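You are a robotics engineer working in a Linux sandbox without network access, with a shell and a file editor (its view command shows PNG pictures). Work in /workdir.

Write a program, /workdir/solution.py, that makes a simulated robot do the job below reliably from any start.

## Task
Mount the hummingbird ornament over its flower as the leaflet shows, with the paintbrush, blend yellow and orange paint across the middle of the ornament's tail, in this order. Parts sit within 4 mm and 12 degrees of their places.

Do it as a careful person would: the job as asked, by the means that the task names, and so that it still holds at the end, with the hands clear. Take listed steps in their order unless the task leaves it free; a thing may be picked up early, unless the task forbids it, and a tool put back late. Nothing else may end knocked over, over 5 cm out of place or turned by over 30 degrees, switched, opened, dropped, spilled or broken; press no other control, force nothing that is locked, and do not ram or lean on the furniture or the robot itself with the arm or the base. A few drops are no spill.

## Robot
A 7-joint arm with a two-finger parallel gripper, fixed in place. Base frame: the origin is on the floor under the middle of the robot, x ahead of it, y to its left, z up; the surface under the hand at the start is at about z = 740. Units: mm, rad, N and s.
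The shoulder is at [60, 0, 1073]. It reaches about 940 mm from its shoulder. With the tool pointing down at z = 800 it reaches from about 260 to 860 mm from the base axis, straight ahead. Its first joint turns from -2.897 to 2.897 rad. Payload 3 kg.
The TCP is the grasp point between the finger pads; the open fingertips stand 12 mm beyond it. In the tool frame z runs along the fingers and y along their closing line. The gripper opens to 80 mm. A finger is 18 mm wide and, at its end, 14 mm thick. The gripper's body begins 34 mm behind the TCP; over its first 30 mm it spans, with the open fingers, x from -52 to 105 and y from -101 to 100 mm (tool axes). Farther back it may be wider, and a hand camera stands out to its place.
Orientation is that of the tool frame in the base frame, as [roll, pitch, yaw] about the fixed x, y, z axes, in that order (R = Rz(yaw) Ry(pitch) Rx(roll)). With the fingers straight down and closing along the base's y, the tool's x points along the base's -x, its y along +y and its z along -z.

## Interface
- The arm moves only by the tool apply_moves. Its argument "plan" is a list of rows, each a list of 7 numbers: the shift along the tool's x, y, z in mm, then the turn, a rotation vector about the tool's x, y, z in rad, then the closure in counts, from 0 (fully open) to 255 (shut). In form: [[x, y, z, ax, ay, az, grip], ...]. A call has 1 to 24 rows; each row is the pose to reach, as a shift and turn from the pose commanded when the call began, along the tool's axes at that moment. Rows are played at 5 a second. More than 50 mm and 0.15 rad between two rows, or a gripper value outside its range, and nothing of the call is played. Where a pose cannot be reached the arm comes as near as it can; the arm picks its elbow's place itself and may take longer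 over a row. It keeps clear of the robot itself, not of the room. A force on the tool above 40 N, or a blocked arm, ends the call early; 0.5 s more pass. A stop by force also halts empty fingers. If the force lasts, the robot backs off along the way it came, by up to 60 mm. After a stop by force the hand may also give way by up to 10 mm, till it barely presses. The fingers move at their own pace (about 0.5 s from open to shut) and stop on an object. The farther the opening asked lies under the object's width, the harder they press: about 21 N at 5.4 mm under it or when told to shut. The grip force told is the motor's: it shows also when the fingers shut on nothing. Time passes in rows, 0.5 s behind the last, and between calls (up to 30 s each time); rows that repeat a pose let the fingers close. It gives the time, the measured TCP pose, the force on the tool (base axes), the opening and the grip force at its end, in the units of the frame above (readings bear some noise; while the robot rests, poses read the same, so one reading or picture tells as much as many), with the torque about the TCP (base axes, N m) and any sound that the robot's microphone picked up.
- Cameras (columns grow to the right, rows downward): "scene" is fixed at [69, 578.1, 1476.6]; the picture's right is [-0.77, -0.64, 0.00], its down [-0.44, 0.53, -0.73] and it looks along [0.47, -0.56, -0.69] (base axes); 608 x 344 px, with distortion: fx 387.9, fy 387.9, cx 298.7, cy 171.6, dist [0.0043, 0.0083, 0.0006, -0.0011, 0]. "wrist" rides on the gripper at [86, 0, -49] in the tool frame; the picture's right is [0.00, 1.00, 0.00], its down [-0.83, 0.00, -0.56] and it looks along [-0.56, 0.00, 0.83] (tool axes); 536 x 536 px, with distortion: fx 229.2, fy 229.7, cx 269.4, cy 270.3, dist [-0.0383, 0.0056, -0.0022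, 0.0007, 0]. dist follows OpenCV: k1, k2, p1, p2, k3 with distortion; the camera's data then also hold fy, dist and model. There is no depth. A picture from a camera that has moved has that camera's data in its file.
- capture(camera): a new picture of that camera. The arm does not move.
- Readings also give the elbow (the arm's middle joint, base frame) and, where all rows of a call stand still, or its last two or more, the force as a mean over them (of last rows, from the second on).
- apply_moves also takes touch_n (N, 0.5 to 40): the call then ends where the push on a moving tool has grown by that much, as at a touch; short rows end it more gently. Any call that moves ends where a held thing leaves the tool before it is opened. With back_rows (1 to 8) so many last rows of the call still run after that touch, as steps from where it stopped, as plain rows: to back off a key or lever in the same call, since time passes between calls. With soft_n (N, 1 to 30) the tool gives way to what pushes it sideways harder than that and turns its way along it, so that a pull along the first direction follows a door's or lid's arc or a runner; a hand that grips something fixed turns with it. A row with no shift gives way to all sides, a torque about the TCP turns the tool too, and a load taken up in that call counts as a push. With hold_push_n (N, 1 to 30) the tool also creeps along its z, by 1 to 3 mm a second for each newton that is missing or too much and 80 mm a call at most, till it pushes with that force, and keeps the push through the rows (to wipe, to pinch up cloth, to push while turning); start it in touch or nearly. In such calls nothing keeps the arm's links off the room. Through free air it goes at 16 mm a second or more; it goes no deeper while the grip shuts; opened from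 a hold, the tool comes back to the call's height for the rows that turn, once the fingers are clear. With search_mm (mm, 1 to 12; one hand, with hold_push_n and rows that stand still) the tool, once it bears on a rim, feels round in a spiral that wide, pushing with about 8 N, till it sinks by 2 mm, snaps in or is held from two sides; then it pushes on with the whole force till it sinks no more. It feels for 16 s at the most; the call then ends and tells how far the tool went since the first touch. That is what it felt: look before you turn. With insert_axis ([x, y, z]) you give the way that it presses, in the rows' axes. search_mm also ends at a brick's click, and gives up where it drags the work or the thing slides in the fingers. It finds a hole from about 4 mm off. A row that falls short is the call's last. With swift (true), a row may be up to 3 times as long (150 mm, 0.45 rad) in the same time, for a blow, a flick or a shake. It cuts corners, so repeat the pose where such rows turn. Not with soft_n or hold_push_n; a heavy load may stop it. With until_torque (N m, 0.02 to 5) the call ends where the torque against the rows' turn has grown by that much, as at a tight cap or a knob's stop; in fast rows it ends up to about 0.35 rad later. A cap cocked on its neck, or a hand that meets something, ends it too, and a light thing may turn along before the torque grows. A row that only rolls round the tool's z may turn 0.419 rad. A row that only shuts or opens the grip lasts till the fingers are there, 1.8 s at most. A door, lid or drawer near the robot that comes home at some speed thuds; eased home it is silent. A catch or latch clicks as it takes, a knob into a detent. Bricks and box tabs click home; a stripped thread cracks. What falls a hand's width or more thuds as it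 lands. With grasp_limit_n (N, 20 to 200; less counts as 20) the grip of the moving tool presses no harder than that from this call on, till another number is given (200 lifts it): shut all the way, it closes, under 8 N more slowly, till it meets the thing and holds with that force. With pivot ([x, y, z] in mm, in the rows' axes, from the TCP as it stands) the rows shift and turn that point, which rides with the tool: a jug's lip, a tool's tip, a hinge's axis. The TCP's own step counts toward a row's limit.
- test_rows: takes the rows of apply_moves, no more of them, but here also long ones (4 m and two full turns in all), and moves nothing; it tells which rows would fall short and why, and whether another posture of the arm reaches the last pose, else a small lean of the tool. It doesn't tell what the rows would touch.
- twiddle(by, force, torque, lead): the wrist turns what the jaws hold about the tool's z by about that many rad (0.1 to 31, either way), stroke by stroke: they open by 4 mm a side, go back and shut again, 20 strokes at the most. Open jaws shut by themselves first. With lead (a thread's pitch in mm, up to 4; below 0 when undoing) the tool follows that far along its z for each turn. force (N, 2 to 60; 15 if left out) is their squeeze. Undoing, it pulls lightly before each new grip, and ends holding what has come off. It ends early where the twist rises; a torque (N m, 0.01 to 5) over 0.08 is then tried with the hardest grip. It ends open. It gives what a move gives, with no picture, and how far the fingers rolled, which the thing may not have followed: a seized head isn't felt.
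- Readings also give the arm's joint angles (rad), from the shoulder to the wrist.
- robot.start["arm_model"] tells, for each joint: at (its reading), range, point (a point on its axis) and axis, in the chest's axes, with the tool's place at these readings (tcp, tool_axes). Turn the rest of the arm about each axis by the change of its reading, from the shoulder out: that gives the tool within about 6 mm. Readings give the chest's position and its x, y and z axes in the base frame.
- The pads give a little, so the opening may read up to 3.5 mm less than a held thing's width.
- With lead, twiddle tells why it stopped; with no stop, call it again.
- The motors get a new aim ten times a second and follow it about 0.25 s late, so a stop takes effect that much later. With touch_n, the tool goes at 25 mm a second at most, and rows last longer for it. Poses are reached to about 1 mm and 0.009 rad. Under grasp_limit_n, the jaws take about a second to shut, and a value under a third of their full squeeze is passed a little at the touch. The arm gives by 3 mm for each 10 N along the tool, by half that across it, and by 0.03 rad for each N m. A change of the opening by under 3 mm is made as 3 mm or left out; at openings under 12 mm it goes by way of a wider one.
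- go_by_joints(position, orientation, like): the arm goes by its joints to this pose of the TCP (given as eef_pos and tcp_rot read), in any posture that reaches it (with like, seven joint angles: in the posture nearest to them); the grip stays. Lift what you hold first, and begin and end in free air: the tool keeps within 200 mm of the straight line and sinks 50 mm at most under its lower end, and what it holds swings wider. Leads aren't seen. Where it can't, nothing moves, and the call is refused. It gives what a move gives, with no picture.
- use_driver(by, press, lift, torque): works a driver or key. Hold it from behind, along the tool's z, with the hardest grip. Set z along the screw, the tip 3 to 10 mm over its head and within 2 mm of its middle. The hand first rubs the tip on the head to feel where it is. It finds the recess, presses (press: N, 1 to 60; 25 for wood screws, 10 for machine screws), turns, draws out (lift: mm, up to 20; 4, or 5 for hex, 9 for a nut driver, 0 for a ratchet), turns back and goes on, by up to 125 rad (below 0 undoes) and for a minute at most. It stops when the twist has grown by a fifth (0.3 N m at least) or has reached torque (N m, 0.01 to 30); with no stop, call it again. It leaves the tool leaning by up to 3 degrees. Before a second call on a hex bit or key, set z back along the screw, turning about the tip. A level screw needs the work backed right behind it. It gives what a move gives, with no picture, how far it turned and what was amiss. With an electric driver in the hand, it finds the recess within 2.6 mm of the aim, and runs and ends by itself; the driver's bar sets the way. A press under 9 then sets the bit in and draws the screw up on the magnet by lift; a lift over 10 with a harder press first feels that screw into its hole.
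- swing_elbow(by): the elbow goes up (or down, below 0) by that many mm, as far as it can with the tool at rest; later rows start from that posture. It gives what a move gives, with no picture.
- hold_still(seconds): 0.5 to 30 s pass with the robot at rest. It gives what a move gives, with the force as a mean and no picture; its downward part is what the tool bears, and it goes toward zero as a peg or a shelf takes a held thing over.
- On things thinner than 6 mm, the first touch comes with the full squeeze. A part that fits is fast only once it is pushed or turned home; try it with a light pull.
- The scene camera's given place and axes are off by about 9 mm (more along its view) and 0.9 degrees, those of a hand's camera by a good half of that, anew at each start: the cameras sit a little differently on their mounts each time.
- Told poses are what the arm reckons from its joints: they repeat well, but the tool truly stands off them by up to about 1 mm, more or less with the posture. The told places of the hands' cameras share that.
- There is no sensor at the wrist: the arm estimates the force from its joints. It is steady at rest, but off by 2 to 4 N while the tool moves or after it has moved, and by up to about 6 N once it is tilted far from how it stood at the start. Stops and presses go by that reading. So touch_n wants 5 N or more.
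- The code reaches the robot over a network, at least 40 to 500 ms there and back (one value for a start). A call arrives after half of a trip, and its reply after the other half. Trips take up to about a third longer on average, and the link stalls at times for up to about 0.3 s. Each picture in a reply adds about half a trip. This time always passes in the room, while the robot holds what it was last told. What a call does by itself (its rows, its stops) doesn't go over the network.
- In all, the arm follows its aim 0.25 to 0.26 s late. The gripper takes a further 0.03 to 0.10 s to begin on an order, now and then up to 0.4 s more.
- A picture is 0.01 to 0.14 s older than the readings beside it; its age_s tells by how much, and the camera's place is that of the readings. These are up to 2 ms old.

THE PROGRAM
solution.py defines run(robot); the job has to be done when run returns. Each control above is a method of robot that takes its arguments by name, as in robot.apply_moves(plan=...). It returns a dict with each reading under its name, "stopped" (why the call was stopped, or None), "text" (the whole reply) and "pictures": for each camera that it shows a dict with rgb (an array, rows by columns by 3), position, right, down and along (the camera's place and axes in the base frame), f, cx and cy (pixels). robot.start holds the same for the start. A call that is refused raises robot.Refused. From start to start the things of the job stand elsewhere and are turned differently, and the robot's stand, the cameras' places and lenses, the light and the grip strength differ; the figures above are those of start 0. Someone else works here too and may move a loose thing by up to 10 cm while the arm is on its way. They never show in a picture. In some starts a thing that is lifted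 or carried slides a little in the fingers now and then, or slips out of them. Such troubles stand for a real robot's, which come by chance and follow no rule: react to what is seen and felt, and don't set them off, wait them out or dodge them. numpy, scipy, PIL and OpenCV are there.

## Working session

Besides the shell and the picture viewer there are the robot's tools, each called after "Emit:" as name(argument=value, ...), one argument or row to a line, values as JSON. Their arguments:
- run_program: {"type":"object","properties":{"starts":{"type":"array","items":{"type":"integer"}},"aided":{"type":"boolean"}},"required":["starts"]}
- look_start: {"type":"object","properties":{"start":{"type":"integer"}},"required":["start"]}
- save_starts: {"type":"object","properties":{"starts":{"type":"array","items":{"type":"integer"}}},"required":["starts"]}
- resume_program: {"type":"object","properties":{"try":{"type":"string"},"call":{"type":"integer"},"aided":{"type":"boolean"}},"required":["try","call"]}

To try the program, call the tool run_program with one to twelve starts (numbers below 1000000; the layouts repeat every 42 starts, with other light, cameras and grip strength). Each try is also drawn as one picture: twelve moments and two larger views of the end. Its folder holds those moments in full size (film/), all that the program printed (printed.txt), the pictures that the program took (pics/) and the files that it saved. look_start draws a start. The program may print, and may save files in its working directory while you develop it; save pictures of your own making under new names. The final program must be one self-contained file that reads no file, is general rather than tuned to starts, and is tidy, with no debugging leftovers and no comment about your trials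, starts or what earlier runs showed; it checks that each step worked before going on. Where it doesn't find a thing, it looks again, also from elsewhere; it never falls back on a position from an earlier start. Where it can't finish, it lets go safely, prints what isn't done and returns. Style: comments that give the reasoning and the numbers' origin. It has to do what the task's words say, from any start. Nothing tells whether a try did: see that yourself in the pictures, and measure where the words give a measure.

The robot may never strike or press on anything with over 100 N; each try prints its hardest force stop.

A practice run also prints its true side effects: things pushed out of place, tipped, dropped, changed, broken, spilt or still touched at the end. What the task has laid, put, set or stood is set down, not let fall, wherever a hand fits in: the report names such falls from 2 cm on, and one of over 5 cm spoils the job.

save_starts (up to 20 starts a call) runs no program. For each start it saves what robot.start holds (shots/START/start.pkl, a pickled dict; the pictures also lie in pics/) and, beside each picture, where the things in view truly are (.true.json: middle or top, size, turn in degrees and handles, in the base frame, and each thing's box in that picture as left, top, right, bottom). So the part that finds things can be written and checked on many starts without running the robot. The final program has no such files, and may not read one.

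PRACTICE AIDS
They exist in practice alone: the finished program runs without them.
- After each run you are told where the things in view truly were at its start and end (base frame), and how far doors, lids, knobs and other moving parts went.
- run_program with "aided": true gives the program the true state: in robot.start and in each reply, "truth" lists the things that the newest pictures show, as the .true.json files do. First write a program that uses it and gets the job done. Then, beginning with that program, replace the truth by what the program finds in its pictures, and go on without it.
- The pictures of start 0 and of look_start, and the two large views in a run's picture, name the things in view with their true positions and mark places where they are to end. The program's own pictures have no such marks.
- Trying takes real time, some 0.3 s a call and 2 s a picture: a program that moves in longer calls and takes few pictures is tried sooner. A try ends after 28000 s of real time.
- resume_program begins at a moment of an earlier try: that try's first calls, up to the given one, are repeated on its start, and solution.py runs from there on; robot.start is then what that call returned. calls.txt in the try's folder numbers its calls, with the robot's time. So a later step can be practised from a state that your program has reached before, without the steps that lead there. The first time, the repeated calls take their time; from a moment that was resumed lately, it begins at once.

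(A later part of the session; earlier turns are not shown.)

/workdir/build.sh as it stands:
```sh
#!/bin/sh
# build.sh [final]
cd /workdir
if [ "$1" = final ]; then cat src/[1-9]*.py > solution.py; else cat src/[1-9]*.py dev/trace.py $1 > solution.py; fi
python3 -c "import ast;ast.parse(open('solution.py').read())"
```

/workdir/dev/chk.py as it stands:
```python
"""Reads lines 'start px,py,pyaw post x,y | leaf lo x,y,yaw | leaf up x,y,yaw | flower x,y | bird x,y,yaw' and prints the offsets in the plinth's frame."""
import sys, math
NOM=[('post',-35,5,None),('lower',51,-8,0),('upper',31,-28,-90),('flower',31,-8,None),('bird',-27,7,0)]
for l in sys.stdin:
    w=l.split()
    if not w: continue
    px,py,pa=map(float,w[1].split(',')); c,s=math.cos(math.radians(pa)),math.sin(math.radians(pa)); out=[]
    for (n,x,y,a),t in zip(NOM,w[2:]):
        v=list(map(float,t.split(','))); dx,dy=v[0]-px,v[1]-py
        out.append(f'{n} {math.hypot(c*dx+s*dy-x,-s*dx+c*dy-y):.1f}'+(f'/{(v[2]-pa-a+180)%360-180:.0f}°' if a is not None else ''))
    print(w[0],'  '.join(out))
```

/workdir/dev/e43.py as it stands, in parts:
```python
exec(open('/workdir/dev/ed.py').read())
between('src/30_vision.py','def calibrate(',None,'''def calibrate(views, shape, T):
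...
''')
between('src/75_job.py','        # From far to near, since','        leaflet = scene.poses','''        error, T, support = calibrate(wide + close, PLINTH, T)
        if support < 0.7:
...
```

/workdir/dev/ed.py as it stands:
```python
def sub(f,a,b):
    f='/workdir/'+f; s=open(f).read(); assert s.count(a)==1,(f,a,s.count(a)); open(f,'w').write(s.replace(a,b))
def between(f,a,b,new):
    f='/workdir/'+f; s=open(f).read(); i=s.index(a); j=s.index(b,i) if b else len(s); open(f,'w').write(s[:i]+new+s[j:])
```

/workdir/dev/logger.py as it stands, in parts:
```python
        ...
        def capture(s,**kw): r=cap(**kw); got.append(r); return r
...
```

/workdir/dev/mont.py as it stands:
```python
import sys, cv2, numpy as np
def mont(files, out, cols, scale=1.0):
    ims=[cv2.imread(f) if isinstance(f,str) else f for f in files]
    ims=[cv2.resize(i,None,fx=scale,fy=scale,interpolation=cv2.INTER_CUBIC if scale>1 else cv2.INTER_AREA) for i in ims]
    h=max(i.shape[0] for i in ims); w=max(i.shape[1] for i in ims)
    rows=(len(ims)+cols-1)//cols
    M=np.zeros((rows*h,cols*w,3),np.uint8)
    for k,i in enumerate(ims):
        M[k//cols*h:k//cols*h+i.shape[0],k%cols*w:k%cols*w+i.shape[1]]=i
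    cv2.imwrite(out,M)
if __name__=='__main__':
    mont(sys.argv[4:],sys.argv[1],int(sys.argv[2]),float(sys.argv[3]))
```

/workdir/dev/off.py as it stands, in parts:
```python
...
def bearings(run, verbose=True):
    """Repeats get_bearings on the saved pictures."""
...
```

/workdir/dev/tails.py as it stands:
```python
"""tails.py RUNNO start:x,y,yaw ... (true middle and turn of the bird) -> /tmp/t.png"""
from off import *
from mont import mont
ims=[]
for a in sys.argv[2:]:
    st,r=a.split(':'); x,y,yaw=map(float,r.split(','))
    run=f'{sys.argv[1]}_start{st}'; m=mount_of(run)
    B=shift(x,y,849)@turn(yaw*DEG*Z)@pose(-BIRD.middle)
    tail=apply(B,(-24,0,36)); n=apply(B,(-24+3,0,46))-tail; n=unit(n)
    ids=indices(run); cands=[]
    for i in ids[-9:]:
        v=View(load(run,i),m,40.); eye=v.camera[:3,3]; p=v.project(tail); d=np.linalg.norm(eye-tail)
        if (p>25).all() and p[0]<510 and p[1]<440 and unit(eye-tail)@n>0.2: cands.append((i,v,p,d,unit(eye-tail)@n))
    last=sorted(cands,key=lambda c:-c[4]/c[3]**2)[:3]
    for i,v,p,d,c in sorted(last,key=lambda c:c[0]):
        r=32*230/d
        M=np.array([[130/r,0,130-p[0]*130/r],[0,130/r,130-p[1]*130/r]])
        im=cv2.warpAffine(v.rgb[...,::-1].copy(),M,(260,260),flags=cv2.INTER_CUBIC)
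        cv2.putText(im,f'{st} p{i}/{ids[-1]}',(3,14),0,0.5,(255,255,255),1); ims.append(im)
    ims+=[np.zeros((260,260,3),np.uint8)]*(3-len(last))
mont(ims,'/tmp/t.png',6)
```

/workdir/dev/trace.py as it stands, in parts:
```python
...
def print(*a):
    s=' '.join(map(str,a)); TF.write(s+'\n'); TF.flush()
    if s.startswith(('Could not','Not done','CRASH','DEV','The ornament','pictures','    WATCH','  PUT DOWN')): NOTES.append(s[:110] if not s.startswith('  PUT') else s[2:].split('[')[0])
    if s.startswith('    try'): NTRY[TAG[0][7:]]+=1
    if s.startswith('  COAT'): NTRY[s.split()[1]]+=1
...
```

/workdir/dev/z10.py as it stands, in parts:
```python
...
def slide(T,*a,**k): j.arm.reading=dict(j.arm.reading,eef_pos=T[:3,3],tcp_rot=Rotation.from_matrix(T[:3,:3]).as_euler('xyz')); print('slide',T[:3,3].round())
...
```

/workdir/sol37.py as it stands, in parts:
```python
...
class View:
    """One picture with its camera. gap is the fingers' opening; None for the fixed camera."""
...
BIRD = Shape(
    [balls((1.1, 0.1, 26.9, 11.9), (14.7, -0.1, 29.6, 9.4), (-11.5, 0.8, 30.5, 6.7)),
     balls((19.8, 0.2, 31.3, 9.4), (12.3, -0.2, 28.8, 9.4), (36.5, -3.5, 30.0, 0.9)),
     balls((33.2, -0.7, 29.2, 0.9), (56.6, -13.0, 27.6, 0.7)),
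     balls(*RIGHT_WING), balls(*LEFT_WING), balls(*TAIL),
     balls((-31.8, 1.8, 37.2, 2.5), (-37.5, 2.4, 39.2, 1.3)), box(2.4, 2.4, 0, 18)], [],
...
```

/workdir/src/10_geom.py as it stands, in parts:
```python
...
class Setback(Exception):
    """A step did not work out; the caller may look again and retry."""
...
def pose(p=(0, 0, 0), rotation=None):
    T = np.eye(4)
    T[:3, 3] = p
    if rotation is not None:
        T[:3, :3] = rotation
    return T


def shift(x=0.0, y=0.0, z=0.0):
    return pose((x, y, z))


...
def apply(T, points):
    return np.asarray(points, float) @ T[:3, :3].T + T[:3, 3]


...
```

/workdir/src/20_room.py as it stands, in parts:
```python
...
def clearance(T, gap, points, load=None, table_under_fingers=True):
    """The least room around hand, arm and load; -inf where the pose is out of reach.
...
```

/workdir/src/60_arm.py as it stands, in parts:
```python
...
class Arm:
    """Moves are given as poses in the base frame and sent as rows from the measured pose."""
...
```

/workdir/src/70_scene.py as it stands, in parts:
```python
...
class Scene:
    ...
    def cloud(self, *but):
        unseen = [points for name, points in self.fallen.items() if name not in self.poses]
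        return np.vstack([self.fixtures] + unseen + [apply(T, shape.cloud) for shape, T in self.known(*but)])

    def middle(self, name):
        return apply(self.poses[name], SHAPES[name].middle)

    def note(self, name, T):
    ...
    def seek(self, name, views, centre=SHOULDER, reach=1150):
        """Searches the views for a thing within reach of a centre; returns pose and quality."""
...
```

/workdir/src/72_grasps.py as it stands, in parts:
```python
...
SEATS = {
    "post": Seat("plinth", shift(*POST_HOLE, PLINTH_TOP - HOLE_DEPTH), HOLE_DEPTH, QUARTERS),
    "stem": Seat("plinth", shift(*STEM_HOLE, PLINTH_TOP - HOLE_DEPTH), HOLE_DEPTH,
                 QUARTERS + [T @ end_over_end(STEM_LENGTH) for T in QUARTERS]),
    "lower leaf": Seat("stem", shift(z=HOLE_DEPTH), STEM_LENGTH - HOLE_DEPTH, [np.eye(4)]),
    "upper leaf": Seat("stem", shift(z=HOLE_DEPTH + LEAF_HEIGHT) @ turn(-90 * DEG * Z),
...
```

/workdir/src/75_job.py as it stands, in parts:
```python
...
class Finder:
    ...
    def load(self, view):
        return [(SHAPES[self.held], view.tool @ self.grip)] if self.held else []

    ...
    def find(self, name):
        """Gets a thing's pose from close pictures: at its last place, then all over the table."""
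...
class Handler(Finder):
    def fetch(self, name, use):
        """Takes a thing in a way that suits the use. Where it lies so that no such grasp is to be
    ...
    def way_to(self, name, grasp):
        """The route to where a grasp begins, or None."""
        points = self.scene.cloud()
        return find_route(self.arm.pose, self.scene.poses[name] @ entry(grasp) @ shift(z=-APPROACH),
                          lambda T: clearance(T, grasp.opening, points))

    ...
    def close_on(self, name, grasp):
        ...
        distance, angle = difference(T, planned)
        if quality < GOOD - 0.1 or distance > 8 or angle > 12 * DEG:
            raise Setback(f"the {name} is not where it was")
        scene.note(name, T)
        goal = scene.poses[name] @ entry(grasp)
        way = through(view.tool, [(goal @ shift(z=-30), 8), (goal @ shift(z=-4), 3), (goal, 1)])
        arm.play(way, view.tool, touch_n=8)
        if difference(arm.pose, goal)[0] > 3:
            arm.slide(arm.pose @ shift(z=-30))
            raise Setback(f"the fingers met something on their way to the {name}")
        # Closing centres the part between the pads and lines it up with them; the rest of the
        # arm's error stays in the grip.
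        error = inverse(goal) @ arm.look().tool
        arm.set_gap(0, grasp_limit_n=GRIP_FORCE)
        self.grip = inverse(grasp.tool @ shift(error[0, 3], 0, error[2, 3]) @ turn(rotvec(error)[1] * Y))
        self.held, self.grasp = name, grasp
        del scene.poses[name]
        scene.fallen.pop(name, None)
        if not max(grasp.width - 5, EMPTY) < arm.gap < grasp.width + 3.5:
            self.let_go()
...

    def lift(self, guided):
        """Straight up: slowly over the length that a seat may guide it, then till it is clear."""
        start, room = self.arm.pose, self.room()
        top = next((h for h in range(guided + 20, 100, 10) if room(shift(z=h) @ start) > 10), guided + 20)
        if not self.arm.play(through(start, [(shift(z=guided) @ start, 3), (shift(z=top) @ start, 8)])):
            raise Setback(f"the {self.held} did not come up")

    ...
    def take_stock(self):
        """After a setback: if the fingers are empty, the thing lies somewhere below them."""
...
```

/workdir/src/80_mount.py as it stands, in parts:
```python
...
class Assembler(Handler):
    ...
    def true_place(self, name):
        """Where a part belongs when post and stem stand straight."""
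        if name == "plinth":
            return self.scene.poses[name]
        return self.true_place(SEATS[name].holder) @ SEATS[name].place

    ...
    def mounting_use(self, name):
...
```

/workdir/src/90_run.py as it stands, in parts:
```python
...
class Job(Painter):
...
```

View /workdir/runs/043_start6331/film.png

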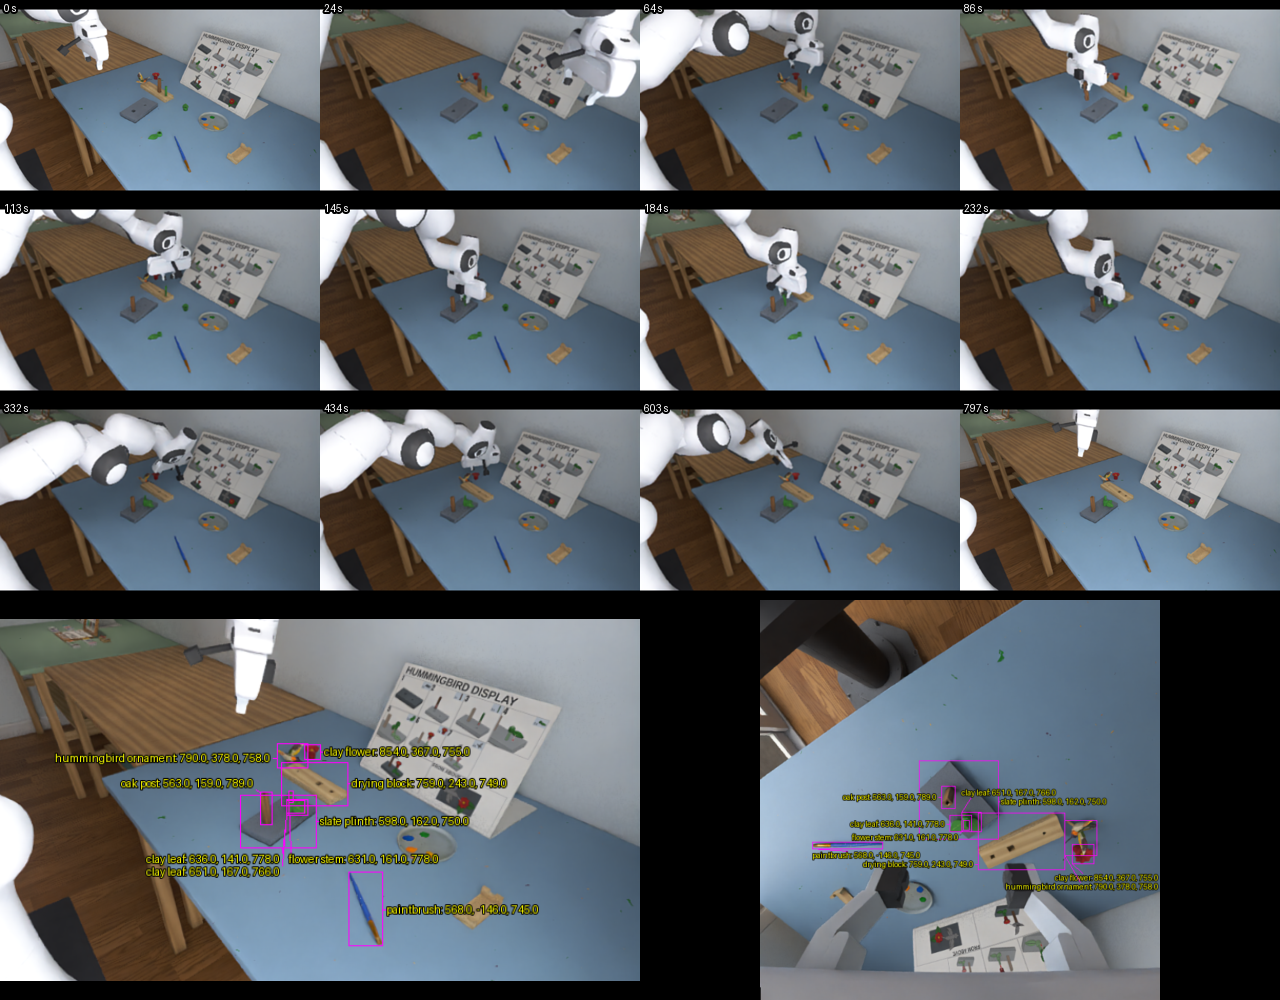

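```bash
cd /workdir; cp solution.py final43.py; ls runs/043_start6331/pics | grep png | tr '\n' ' '; sed -n 125,168p runs/043_start6331/calls.txt | tr '\n' ';'; python - <<'E'
import cv2,glob,json,numpy as np
fs=sorted(glob.glob('runs/043_start6331/pics/*wrist.png'))[-31:-1]
ims=[]
for f in fs[2::3]:
    im=cv2.resize(cv2.imread(f),(400,400)); j=json.load(open(f[:-3]+'json'))
    cv2.putText(im,f[-13:-10],(5,20),0,0.7,(255,255,255),2); ims.append(im); print(f[-13:-10],np.round(j['position']),np.round(j['along'],2))
while len(ims)%4: ims.append(ims[0]*0)
cv2.imwrite('/tmp/q.png',np.vstack([np.hstack(ims[i:i+4]) for i in range(0,len(ims),4)]))
E
cat > solution.py <<'E'
def run(robot):
    s=robot.start
    print({k:v for k,v in s.items() if k not in('pictures','arm_model','truth')})
    robot.capture(camera='wrist'); robot.capture(camera='scene')
    print(robot.hold_still(seconds=1.0)['text'])
E
```

```text
000_scene.png 000_wrist.png 002_wrist.png 004_wrist.png 007_wrist.png 009_wrist.png 012_wrist.png 014_wrist.png 016_wrist.png 019_wrist.png 023_wrist.png 026_wrist.png 028_wrist.png 031_wrist.png 033_wrist.png 036_wrist.png 039_wrist.png 041_wrist.png 045_wrist.png 048_wrist.png 053_wrist.png 055_wrist.png 057_wrist.png 064_wrist.png 068_wrist.png 071_wrist.png 075_wrist.png 077_wrist.png 082_wrist.png 084_wrist.png 086_wrist.png 089_wrist.png 095_wrist.png 099_wrist.png 101_wrist.png 105_wrist.png 107_wrist.png 112_wrist.png 114_wrist.png 116_wrist.png 122_wrist.png 125_wrist.png 127_wrist.png 130_wrist.png 133_wrist.png 137_wrist.png 139_wrist.png 142_wrist.png 148_wrist.png 151_wrist.png 154_wrist.png 159_wrist.png 166_wrist.png 168_wrist.png 172_wrist.png 179_wrist.png 181_wrist.png 185_wrist.png 190_wrist.png 192_wrist.png 197_wrist.png 204_wrist.png 206_wrist.png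 211_wrist.png 218_wrist.png 220_wrist.png 225_wrist.png 231_wrist.png 233_wrist.png 237_wrist.png 244_wrist.png 246_wrist.png 250_wrist.png 256_wrist.png 258_wrist.png 262_wrist.png 270_wrist.png 272_wrist.png 277_wrist.png 283_wrist.png 125 246.8 s apply_moves;126 246.9 s capture;127 277.9 s apply_moves;128 283.4 s apply_moves;129 284.6 s apply_moves;130 284.7 s capture;131 287.6 s apply_moves;132 288.8 s apply_moves;133 290.4 s hold_still;134 296.1 s apply_moves;135 298.1 s apply_moves;136 298.2 s capture;137 301.2 s apply_moves;138 301.3 s capture;139 332.1 s apply_moves;140 337.4 s apply_moves;141 337.5 s capture;142 340.5 s apply_moves;143 341.6 s apply_moves;144 343.2 s hold_still;145 349.0 s apply_moves;146 351.6 s apply_moves;147 351.6 s capture;148 354.5 s apply_moves;149 354.6 s capture;150 385.4 s apply_moves;151 389.5 s apply_moves;152 389.6 s capture;153 393.2 s apply_moves;154 394.4 s apply_moves;155 396.0 s hold_still;156 397.7 s apply_moves;157 397.8 s capture;158 402.9 s apply_moves;159 402.9 s capture;160 433.8 s apply_moves;161 439.3 s apply_moves;162 440.2 s apply_moves;163 440.3 s capture;164 443.6 s apply_moves;165 444.7 s apply_moves;166 446.3 s hold_still;167 452.3 s apply_moves;168 457.1 s apply_moves;159 [880. 375. 894.] [-0.07 -0.03 -1.  ]
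172 [878. 375. 894.] [-0.07 -0.03 -1.  ]
185 [878. 366. 899.] [-0.07 -0.01 -1.  ]
197 [879. 376. 894.] [-0.07 -0.03 -1.  ]
211 [877. 365. 900.] [-0.07  0.   -1.  ]
225 [879. 375. 894.] [-0.07 -0.03 -1.  ]
237 [878. 366. 899.] [-0.07 -0.01 -1.  ]
250 [879. 374. 894.] [-0.06 -0.03 -1.  ]
262 [879. 365. 899.] [-0.08 -0.   -1.  ]
277 [879. 374. 894.] [-0.07 -0.02 -1.  ]
```

View /tmp/q.png

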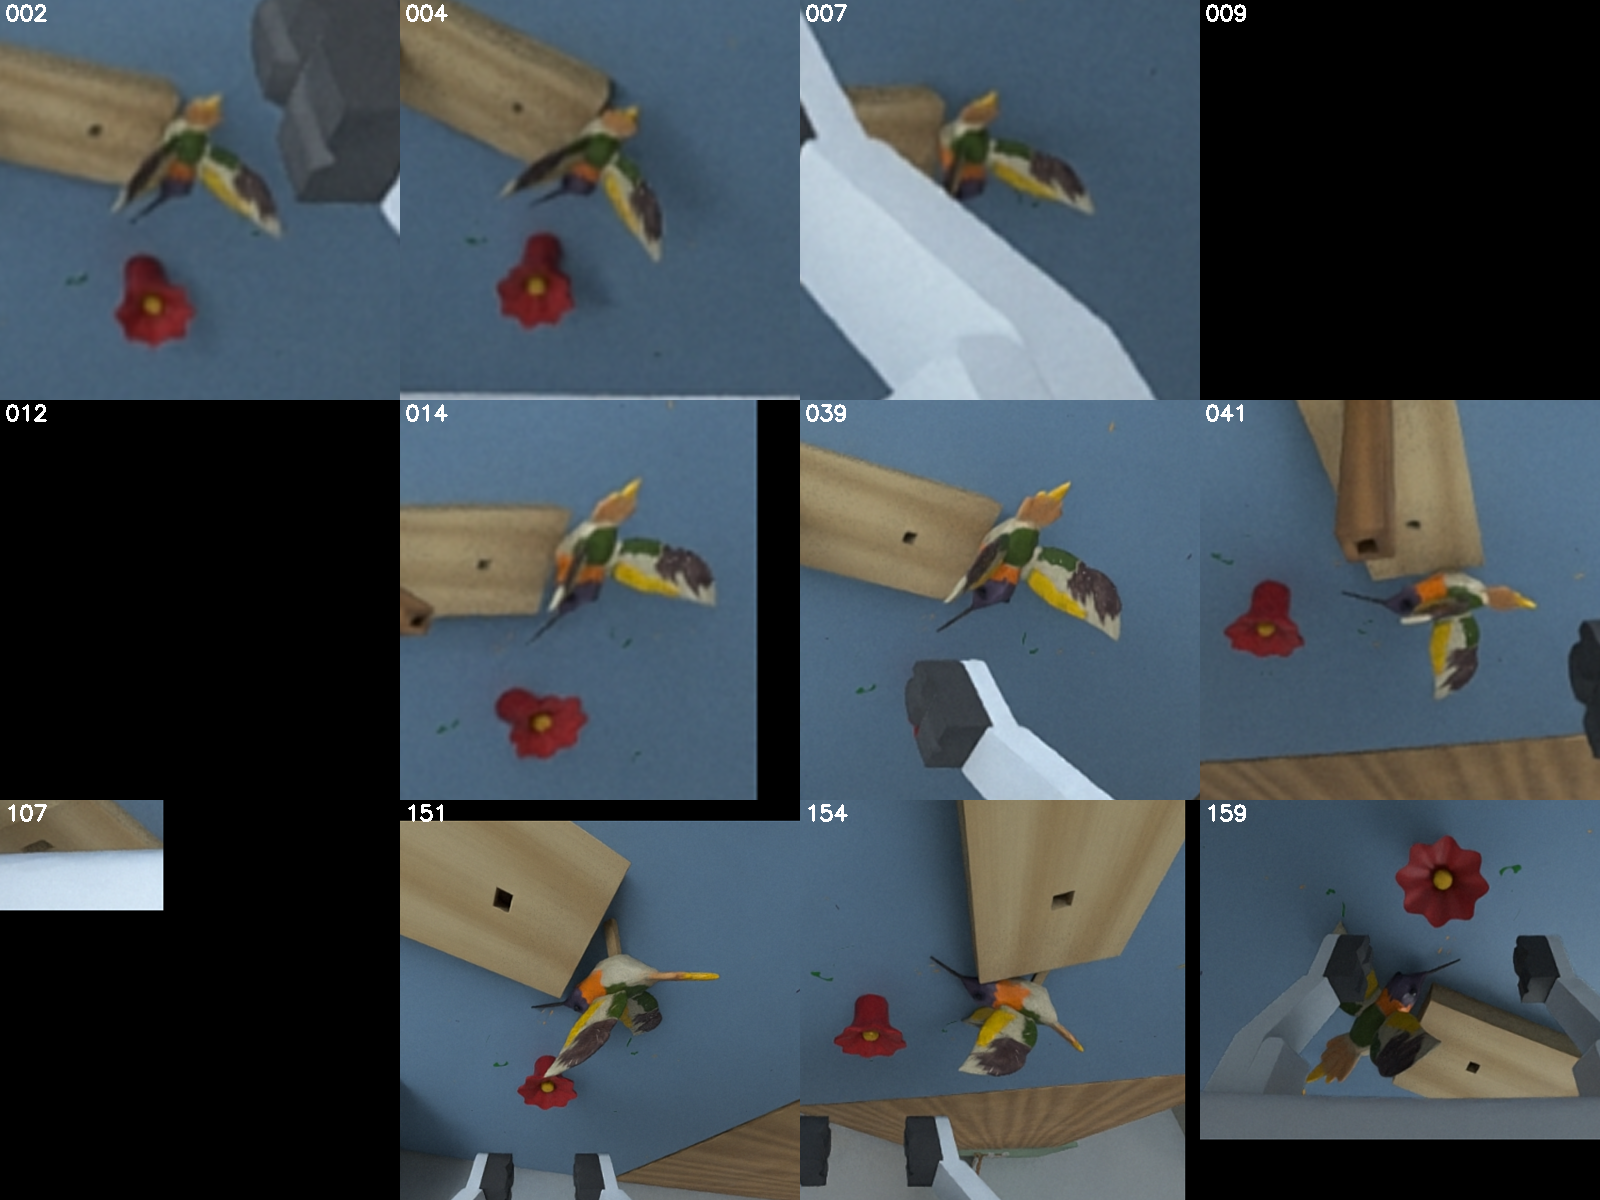

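Emit:
resume_program(
  try="043_start6331",
  call=176,
)

```text
start 6331: the program ran to its end; ended at 503 s after 3 calls; force stops 0; side effects: orn bird is still touched; picture: runs/044_start6331/film.png
truly, at the start (base frame, mm): slate plinth middle [598.0, 162.0, 750.0], turned 14.0 degrees; oak post middle [760.0, 217.0, 789.0], turned -89.0 degrees; flower stem middle [761.0, 167.0, 778.0], turned -89.0 degrees; clay leaf middle [546.0, -17.0, 746.0], turned 167.0 degrees; clay leaf middle [783.0, 51.0, 746.0], turned 44.0 degrees; clay flower middle [854.0, 367.0, 755.0], turned -28.0 degrees; hummingbird ornament middle [753.0, 350.0, 773.0], turned 1.0 degrees; paintbrush middle [568.0, -146.0, 745.0], turned -116.0 degrees; drying block middle [759.0, 242.0, 749.0], turned -89.0 degrees
truly, at the end (base frame, mm): slate plinth middle [598.0, 162.0, 750.0], turned 14.0 degrees; oak post middle [563.0, 159.0, 789.0], turned -76.0 degrees; flower stem middle [631.0, 161.0, 778.0], turned -76.0 degrees; clay leaf middle [636.0, 141.0, 778.0], turned -76.0 degrees; clay leaf middle [651.0, 167.0, 766.0], turned 14.0 degrees; clay flower middle [854.0, 367.0, 755.0], turned -28.0 degrees; hummingbird ornament middle [785.0, 370.0, 758.0], turned -22.0 degrees; paintbrush middle [568.0, -146.0, 745.0], turned -116.0 degrees; drying block middle [759.0, 243.0, 749.0], turned -89.0 degrees; leaflet middle [1016.0, 28.0, 873.0], turned -92.0 degrees
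{'stopped': "stopped in row 15: the force on the tool changed by as much as was asked; the commanded pose now lies on the row's line, as far along as the tool got", 'text': "time_s: 501.1\neef_pos: [847.2, 366.3, 780.3]\ntcp_rot: [-3.138, -0.516, 0.04]\ncontact_force: [1.0, 1.4, 2.2]\nft_torque: [-0.27, -0.06, -0.18]\nfinger_gap: 55.7\ngripper_force: 0.1\njoint angles: [0.449, 1.374, 0.005, 0.742, -0.374, 0.578, -2.466]\nelbow: [354.1, 142.0, 1054.0]\njoints allow a turn about the tool's z of: [4.887, -1.222]\nchest position: [-0.2, -0.1, 1073.1]\nchest axes: [[1.0, 0.0, 0.0001], [0.0, 1.0, 0.0], [-0.0001, 0.0, 1.0]]\nstopped in row 15: the force on the tool changed by as much as was asked; the commanded pose now lies on the row's line, as far along as the tool got", 'time_s': 501.1, 'eef_pos': [847.2, 366.3, 780.3], 'tcp_rot': [-3.138, -0.516, 0.04], 'contact_force': [1.0, 1.4, 2.2], 'ft_torque': [-0.27, -0.06, -0.18], 'finger_gap': 55.7, 'gripper_force': 0.1, 'joint angles': [0.449, 1.374, 0.005, 0.742, -0.374, 0.578, -2.466], 'elbow': [354.1, 142.0, 1054.0], "joints allow a turn about the tool's z of": [4.887, -1.222], 'chest position': [-0.2, -0.1, 1073.1], 'chest axes': [[1.0, 0.0, 0.0001], [0.0, 1.0, 0.0], [-0.0001, 0.0, 1.0]], 'stopped in row 15': "the force on the tool changed by as much as was asked; the commanded pose now lies on the row's line, as far along as the tool got"}
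time_s: 502.9
eef_pos: [846.4, 366.2, 779.9]
tcp_rot: [-3.14, -0.516, 0.04]
contact_force: [0.9, 1.3, 2.4]
mean force: [0.92, 1.07, 2.18]
ft_torque: [-0.31, -0.03, -0.21]
finger_gap: 55.7
gripper_force: 0.1
joint angles: [0.449, 1.368, 0.005, 0.75, -0.374, 0.574, -2.464]
elbow: [354.0, 142.0, 1055.9]
chest position: [-0.2, -0.1, 1073.1]
chest axes: [[1.0, 0.0, 0.0001], [0.0, 1.0, 0.0], [-0.0001, 0.0, 1.0]]
```

```bash
cd /workdir; cp final43.py solution.py; md5sum solution.py; cat dev/off.py; sed -n 1,60p dev/y6.py; python - <<'E'
import cv2,glob,json,numpy as np
ims=[]
for n in ('002','004','007','009','012','014','039','041','107','151','154','159'):
    f=f'runs/043_start6331/pics/{n}_wrist.png'; im=cv2.imread(f); j=json.load(open(f[:-3]+'json'))
    p=np.array([780,360,760])-j['position']; c=[p@j[k] for k in('right','down','along')]
    u,v=j['cx']+j['f']*c[0]/c[2],j['cy']+j['f']*c[1]/c[2]; s=j['f']*110/c[2]
    M=np.float32([[200/s,0,200-200*u/s],[0,200/s,200-200*v/s]]); im=cv2.warpAffine(im,M,(400,400),flags=cv2.INTER_CUBIC)
    cv2.putText(im,n,(5,20),0,0.7,(255,255,255),2); ims.append(im)
cv2.imwrite('/tmp/q.png',np.vstack([np.hstack(ims[i:i+4]) for i in range(0,len(ims),4)]))
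E
```

```text
0892e87ecde411203bea900eb13b43ba  solution.py
"""Offline views from a run's saved pictures."""
import sys, json, glob, cv2, numpy as np
sys.path.insert(0,'/workdir')
import solution as S
from solution import *
def load(run, idx, cam='wrist'):
    b=f'/workdir/runs/{run}/pics/{idx:03d}_{cam}'
    j=json.load(open(b+'.json')); j['rgb']=cv2.imread(b+'.png')[...,::-1].copy(); return j
def indices(run):
    return sorted(int(f.split('/')[-1].split('_')[0]) for f in glob.glob(f'/workdir/runs/{run}/pics/*_wrist.png'))
def mount_of(run):
    j=load(run,0)
    # the start pose points straight down; the mount as the description tells it
    R=np.c_[[0,1,0],[-0.83,0,-0.56],[-0.56,0,0.83]]
    return Mount(pose((86,0,-49),Rotation.from_matrix(R).as_matrix()))
def bearings(run, verbose=True):
    """Repeats get_bearings on the saved pictures."""
    m=mount_of(run); ids=indices(run)[1:]
    ov=[]
    for i in ids:
        j=load(run,i)
        if j['position'][2]<1050: break
        ov.append(i)
    cl=ids[len(ov):len(ov)+5]
    views=[View(load(run,i),m,80.) for i in ov]; close=[View(load(run,i),m,80.) for i in cl]
    sc=Scene(told_camera(load(run,0,'scene'))[:3,3]); sc.chart(views); sc.add_wall()
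    if verbose: print('first',{n:sc.middle(n).round().tolist() for n in sc.poses})
    T=sc.poses['plinth']
    wide=[v for v in views if sample(v.unhidden(),v.project(apply(T,PLINTH.corners))).min()>0.9]
    e,T,s=calibrate(wide+close,PLINTH,T); m.error,m.calibrated=e,True
    sc.chart(views+close); sc.note('plinth',T)
    if verbose: print('second',s,{n:sc.middle(n).round().tolist() for n in sc.poses})
    return m,sc,views,close
from y3 import *
import time
NAMES={'plinth':'slate plinth','block':'drying block','post':'oak post','stem':'flower stem','dish':'paint dish','rest':'brush rest','brush':'paintbrush','flower':'clay flower','lower leaf':'clay leaf','upper leaf':'clay leaf','bird':'hummingbird ornament'}
def truth(l):
    out=[]
    for f in glob.glob(f'/workdir/shots/{l}/pics/*.true.json'):
        j=json.load(open(f)); out+=j if isinstance(j,list) else j['things']
    return out
def report(sc,tr):
    bad=[]
    for n,t in NAMES.items():
        c=[x['centre'] for x in tr if x['name']==t and 'centre' in x]
        if n not in sc.poses: bad.append(n+':none')
        elif c:
            d=min(math.dist(sc.middle(n)[:2],p[:2]) for p in c)
            if d>22: bad.append(f'{n}:{d:.0f}')
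    return bad
if __name__=='__main__':
  for run in RUNS[int(sys.argv[1])::2]:
    if run in ('032_start428','032_start430','033_start428','034_start443'): continue
    e,T,L2=pickle.load(open(f'/workdir/dev/cal/{run}.pkl','rb'))
    tr=truth(int(run.split('start')[1])%42)
    ov,cl=split(run); m=mount_of(run)
    views=[View(load(run,i),m,80.) for i in ov]; close=[View(load(run,i),m,80.) for i in cl]
    sc=Scene(told_camera(load(run,0,'scene'))[:3,3]); sc.chart(views)
    a=report(sc,tr)
    m.error,m.calibrated=e,True
    sc.chart(views+close)
    print(run,a,report(sc,tr),flush=True)
```

View /tmp/q.png

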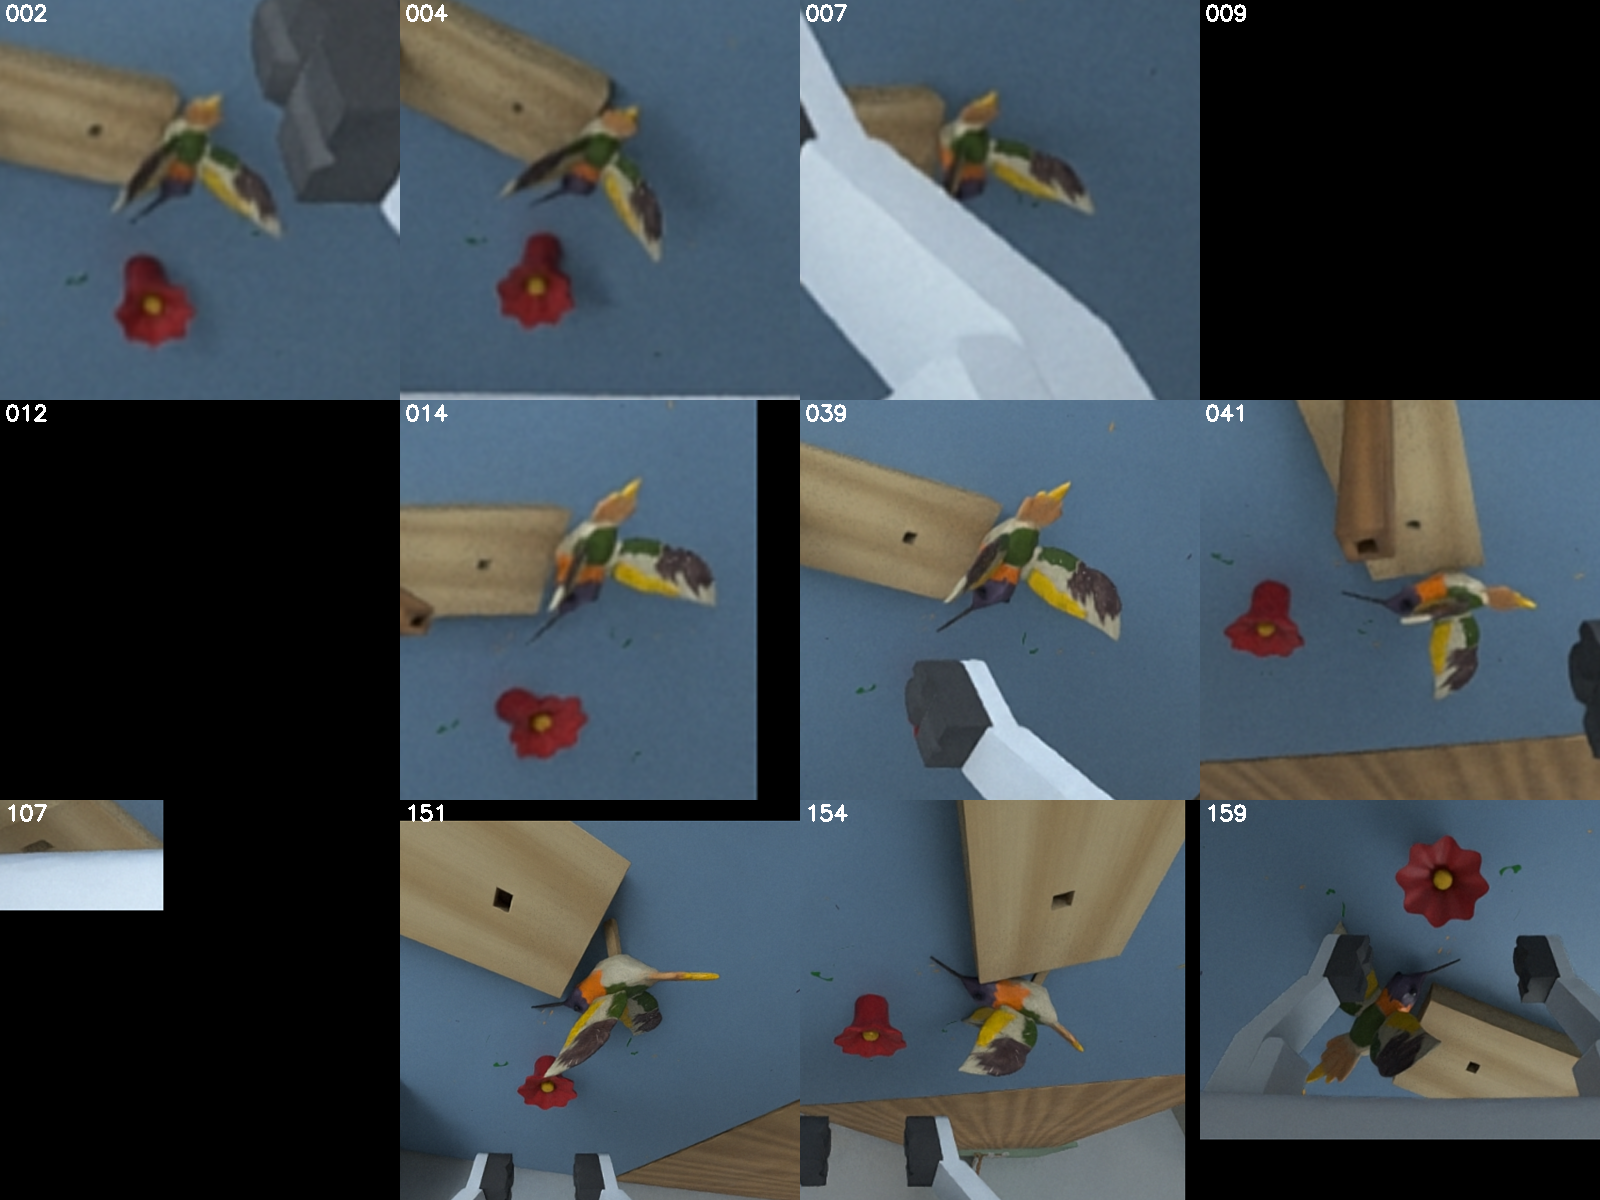

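```bash
cd /workdir; python - <<'E'
exec(open('dev/ed.py').read())
sub('src/75_job.py','''            arm.slide(arm.pose @ shift(z=-30))
            raise Setback(f"the fingers met something on their way to the {name}")
''','''            arm.slide(arm.pose @ shift(z=-30))
            self.find_neighbours(name)
            raise Setback(f"the hand met something on its way to the {name}")
''')
sub('src/75_job.py','''    def lift(self, guided):
''','''    def find_neighbours(self, name):
        """What the hand has met is likely a loose part that is charted wrongly, or not at all. So
        those within the reach of its body, and the missing ones, are looked at closely."""
        scene = self.scene
        self.take_stock()
        for other in [part for part in SEATS if part != name and part not in scene.mounted]:
            if other not in scene.poses or math.dist(scene.middle(other), scene.middle(name)) < 160:
                self.find(other)

    def lift(self, guided):
''')
E
./build.sh final; awk 'length>110' solution.py; cd dev; cat > z12.py <<'E'
from off import *
import time,pickle
run='043_start6331'; t=time.time()
m,sc,views,close=bearings(run,False)
print({n:sc.middle(n).round().tolist() for n in sc.poses},round(time.time()-t))
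top=lambda T: apply(T,BIRD.cloud)[apply(T,BIRD.cloud)[:,2].argmax()].round()
if 'bird' in sc.poses: print('charted top',top(sc.poses['bird']))
vs=[View(load(run,i),m,g) for i,g in ((151,28.),(154,28.),(159,56.))]
T,q=sc.seek('bird',vs,np.array([780,360,760.]),200); print('close',apply(T,BIRD.middle).round(),round(q,2),top(T),round(time.time()-t))
H=pose([847.2,366.3,780.3],Rotation.from_euler('xyz',[-3.138,-0.516,0.04]).as_matrix())
print('room charted',clearance(H,56,sc.cloud('flower'))); sc.note('bird',T); print('room close',clearance(H,56,sc.cloud('flower')))
pickle.dump((m,sc.poses,sc.fixtures,sc.table.points[sc.table.vertices]),open('/tmp/s31.pkl','wb'))
E
timeout 120 python z12.py
```

```text
{'leaflet': [1020.0, 27.0, 872.0], 'plinth': [598.0, 161.0, 750.0], 'block': [760.0, 240.0, 749.0], 'post': [760.0, 215.0, 789.0], 'dish': [795.0, -103.0, 744.0], 'rest': [720.0, -282.0, 750.0], 'brush': [568.0, -147.0, 749.0], 'flower': [855.0, 365.0, 755.0], 'lower leaf': [782.0, 48.0, 746.0], 'upper leaf': [547.0, -19.0, 746.0], 'bird': [754.0, 348.0, 773.0], 'stem': [762.0, 165.0, 778.0]} 17
charted top [766. 303. 807.]
close [774. 365. 758.] 0.78 [786. 350. 803.] 20
room charted 13.708010936171384
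room close -6.024034486400069
```

```bash
cd /workdir/dev; cat > z13.py <<'E'
from off import *
import time,pickle
m,poses,fx,tb=pickle.load(open('/tmp/s31.pkl','rb')); t=time.time()
j=Job.__new__(Job); j.arm=Arm.__new__(Arm); j.arm.mount=m
j.arm.reading={'eef_pos':[820,366,830],'tcp_rot':[-3.138,-0.516,0.04],'finger_gap':56}
j.scene=Scene(np.array([0,0,3000.])); j.scene.poses=poses; j.scene.fixtures=fx; j.scene.table=ConvexHull(tb)
j.held=j.grip=j.grasp=j.brush_home=None; j.failed_reaches=[]; j.failed_holds=collections.defaultdict(list); j.moves=collections.Counter(); j.searches=collections.Counter(); j.setbacks=0; j.lost_at={}
for n in ('post','stem','lower leaf','upper leaf'): poses[n]=j.true_place(n); j.scene.mounted.append(n)
j.find=lambda n: print('find',n); j.take_stock=lambda: None
j.find_neighbours('flower')
class Done(Exception): pass
def take(n,g): print('take',n,(poses[n]@g.tool)[:3,2].round(2),round(g.cost,1),bool(j.way_to(n,g))); j.held=n
def put(T): print('put',j.held,T[:3,3].round()); poses[j.held]=T; j.held=None
j.take=take; j.put_down=put
j.fetch('flower',j.mounting_use('flower')); print(round(time.time()-t))
E
timeout 100 python z13.py; md5sum ../solution.py
```

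```text
find bird
find flower
take flower [ 0.38  0.32 -0.87] 3.2 True
put flower [475. 325. 740.]
find flower
take flower [-0.16 -0.07 -0.98] 0.0 True
46
2442dac072b3558c94c759bd8c88f727  ../solution.py
```

Emit:
run_program(
  starts=[8431,6341,8405,8418],
)

```text
start 8431: the program ran to its end; ended at 800 s after 320 calls; force stops 0; side effects: none; picture: runs/045_start8431/film.png
truly, at the start (base frame, mm): slate plinth middle [598.0, 162.0, 750.0], turned 14.0 degrees; oak post middle [760.0, 217.0, 789.0], turned -89.0 degrees; flower stem middle [761.0, 167.0, 778.0], turned -89.0 degrees; clay leaf middle [546.0, -17.0, 746.0], turned 167.0 degrees; clay leaf middle [783.0, 51.0, 746.0], turned 44.0 degrees; clay flower middle [854.0, 367.0, 755.0], turned -28.0 degrees; hummingbird ornament middle [753.0, 350.0, 773.0], turned 1.0 degrees; paintbrush middle [568.0, -146.0, 745.0], turned -116.0 degrees
truly, at the end (base frame, mm): slate plinth middle [598.0, 162.0, 750.0], turned 14.0 degrees; oak post middle [563.0, 159.0, 789.0], turned -76.0 degrees; clay leaf middle [651.0, 168.0, 766.0], turned 14.0 degrees; clay leaf middle [635.0, 142.0, 778.0], turned -76.0 degrees; clay flower middle [631.0, 162.0, 815.0], turned 14.0 degrees; hummingbird ornament middle [570.0, 163.0, 849.0], turned 14.0 degrees; paintbrush middle [569.0, -145.0, 745.0], turned -117.0 degrees; drying block middle [759.0, 242.0, 749.0], turned -89.0 degrees
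Could not mount the flower: the hand met something on its way to the flower.
Could not put the brush back: the arm was stopped on its way.
The ornament is mounted and its tail painted.

start 6341: the program ran to its end; ended at 592 s after 242 calls; force stops 0; side effects: none; picture: runs/045_start6341/film.png
truly, at the start (base frame, mm): slate plinth middle [569.0, 12.0, 750.0], turned 180.0 degrees; oak post middle [634.0, 322.0, 789.0], turned -114.0 degrees; flower stem middle [614.0, 277.0, 778.0], turned -114.0 degrees; clay leaf middle [537.0, 196.0, 746.0], turned -69.0 degrees; clay leaf middle [717.0, -4.0, 746.0], turned -119.0 degrees; clay flower middle [453.0, 148.0, 755.0], turned 143.0 degrees; hummingbird ornament middle [729.0, 353.0, 758.0], turned -127.0 degrees; paintbrush middle [733.0, -326.0, 749.0], turned -30.0 degrees; paint dish middle [512.0, -163.0, 745.0], turned -11.0 degrees; drying block middle [644.0, 345.0, 749.0], turned -114.0 degrees
truly, at the end (base frame, mm): slate plinth middle [569.0, 12.0, 750.0], turned 180.0 degrees; oak post middle [604.0, 7.0, 789.0], turned -90.0 degrees; clay leaf middle [517.0, 20.0, 766.0], turned 179.0 degrees; clay leaf middle [539.0, 41.0, 778.0], turned 89.0 degrees; clay flower middle [539.0, 20.0, 815.0], turned 90.0 degrees; hummingbird ornament middle [596.0, 5.0, 849.0], turned 180.0 degrees; paintbrush middle [732.0, -326.0, 749.0], turned -30.0 degrees; paint dish middle [510.0, -160.0, 745.0], turned -10.0 degrees; leaflet middle [905.0, -11.0, 873.0], turned -86.0 degrees; brush rest middle [691.0, -270.0, 750.0], turned 25.0 degrees
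The ornament is mounted and its tail painted.

start 8405: the program ran to its end; ended at 739 s after 297 calls; force stops 0; side effects: none; picture: runs/045_start8405/film.png
truly, at the start (base frame, mm): slate plinth middle [597.0, 56.0, 750.0], turned -97.0 degrees; oak post middle [640.0, 245.0, 789.0], turned -90.0 degrees; flower stem middle [640.0, 195.0, 778.0], turned -90.0 degrees; clay leaf middle [421.0, 189.0, 746.0], turned 45.0 degrees; clay leaf middle [504.0, 191.0, 746.0], turned 6.0 degrees; clay flower middle [471.0, -39.0, 755.0], turned 169.0 degrees; hummingbird ornament middle [662.0, 478.0, 758.0], turned 60.0 degrees; paintbrush middle [519.0, -195.0, 754.0], turned -155.0 degrees; drying block middle [640.0, 270.0, 749.0], turned -90.0 degrees
truly, at the end (base frame, mm): slate plinth middle [597.0, 56.0, 750.0], turned -97.0 degrees; oak post middle [606.0, 90.0, 789.0], turned -7.0 degrees; clay leaf middle [565.0, 30.0, 778.0], turned 173.0 degrees; clay leaf middle [583.0, 6.0, 766.0], turned -96.0 degrees; clay flower middle [585.0, 27.0, 815.0], turned 173.0 degrees; hummingbird ornament middle [608.0, 82.0, 849.0], turned -97.0 degrees; paintbrush middle [522.0, -201.0, 745.0], turned -150.0 degrees; leaflet middle [784.0, 108.0, 873.0], turned -90.0 degrees; paint dish middle [466.0, -151.0, 745.0], turned 12.0 degrees; drying block middle [640.0, 270.0, 749.0], turned -90.0 degrees; brush rest middle [570.0, -280.0, 750.0], turned 0.0 degrees
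The ornament is mounted and its tail painted.

start 8418: the program ran to its end; ended at 615 s after 276 calls; force stops 0; side effects: none; picture: runs/045_start8418/film.png
truly, at the start (base frame, mm): slate plinth middle [482.0, 146.0, 750.0], turned -43.0 degrees; oak post middle [732.0, 337.0, 789.0], turned -79.0 degrees; flower stem middle [742.0, 288.0, 778.0], turned -79.0 degrees; clay leaf middle [415.0, 311.0, 746.0], turned -13.0 degrees; clay leaf middle [772.0, 171.0, 746.0], turned -177.0 degrees; clay flower middle [565.0, 284.0, 755.0], turned 166.0 degrees; hummingbird ornament middle [564.0, 437.0, 758.0], turned 150.0 degrees; paintbrush middle [476.0, -178.0, 745.0], turned -107.0 degrees; paint dish middle [689.0, 49.0, 745.0], turned 16.0 degrees; drying block middle [728.0, 361.0, 749.0], turned -79.0 degrees
truly, at the end (base frame, mm): slate plinth middle [482.0, 146.0, 750.0], turned -43.0 degrees; oak post middle [461.0, 173.0, 789.0], turned -133.0 degrees; clay leaf middle [514.0, 104.0, 766.0], turned -44.0 degrees; clay leaf middle [484.0, 103.0, 778.0], turned -133.0 degrees; clay flower middle [499.0, 118.0, 815.0], turned 136.0 degrees; hummingbird ornament middle [468.0, 170.0, 849.0], turned -43.0 degrees; paintbrush middle [480.0, -179.0, 745.0], turned -106.0 degrees; paint dish middle [681.0, 51.0, 745.0], turned 16.0 degrees
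The ornament is mounted and its tail painted.
```

```bash
cd /workdir; md5sum solution.py; python dev/chk.py <<'E'
6329 641,190,-1 606,195 692,182,0 672,160,-90 672,181 614,197,0
6332 704,135,102 707,100 701,187,102 726,171,12 706,166 703,107,102
6334 618,160,-5 584,168 670,148,-5 647,129,-95 649,149 592,169,-5
6336 449,166,98 449,131 449,218,98 474,201,8 453,198 446,138,99
6337 491,2,96 490,-33 493,54,96 517,36,6 496,33 487,-26,96
6338 456,335,-151 489,347 407,316,-150 415,346,119 425,328 483,342,-152
6340 690,72,18 655,66 741,81,17 728,54,-71 721,74 662,70,19
8431 598,162,14 563,159 651,168,14 635,142,-76 631,162 570,163,14
6341 569,12,180 604,7 517,20,179 539,41,89 539,20 596,5,180
8405 597,56,-97 606,90 583,6,-96 565,30,173 585,27 608,82,-97
8418 482,146,-43 461,173 514,104,-44 484,103,-133 499,118 468,170,-43
E
cd dev; python tails.py 043 6329:614,197,0 6332:703,107,102 6334:592,169,-5 6336:446,138,99 6337:487,-26,96 6338:483,342,-152 6340:662,70,19; cp /tmp/t.png /tmp/t43.png; python tails.py 045 8431:570,163,14 6341:596,5,180 8405:608,82,-97 8418:468,170,-43; cp /tmp/t.png /tmp/t45.png
```

```text
2442dac072b3558c94c759bd8c88f727  solution.py
6329 post 0.6  lower 0.9/1°  upper 1.5/1°  flower 0.5  bird 0.5/1°
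6332 post 0.7  lower 0.5/0°  upper 1.1/0°  flower 1.2  bird 0.3/0°
6334 post 0.4  lower 1.9/0°  upper 0.7/0°  flower 0.9  bird 0.4/0°
6336 post 0.4  lower 0.9/0°  upper 1.6/0°  flower 0.4  bird 0.3/1°
6337 post 0.5  lower 0.8/0°  upper 1.4/0°  flower 0.7  bird 0.4/0°
6338 post 0.6  lower 1.4/1°  upper 1.6/0°  flower 1.0  bird 0.0/-1°
6340 post 0.2  lower 0.8/-1°  upper 1.0/1°  flower 1.0  bird 0.4/1°
8431 post 0.6  lower 2.1/0°  upper 0.4/0°  flower 1.0  bird 0.7/0°
6341 post 0.0  lower 1.0/-1°  upper 1.4/-1°  flower 1.0  bird 0.0/0°
8405 post 0.3  lower 0.4/1°  upper 1.4/0°  flower 0.8  bird 0.8/0°
8418 post 1.3  lower 1.4/-1°  upper 2.1/0°  flower 1.0  bird 1.1/0°
```

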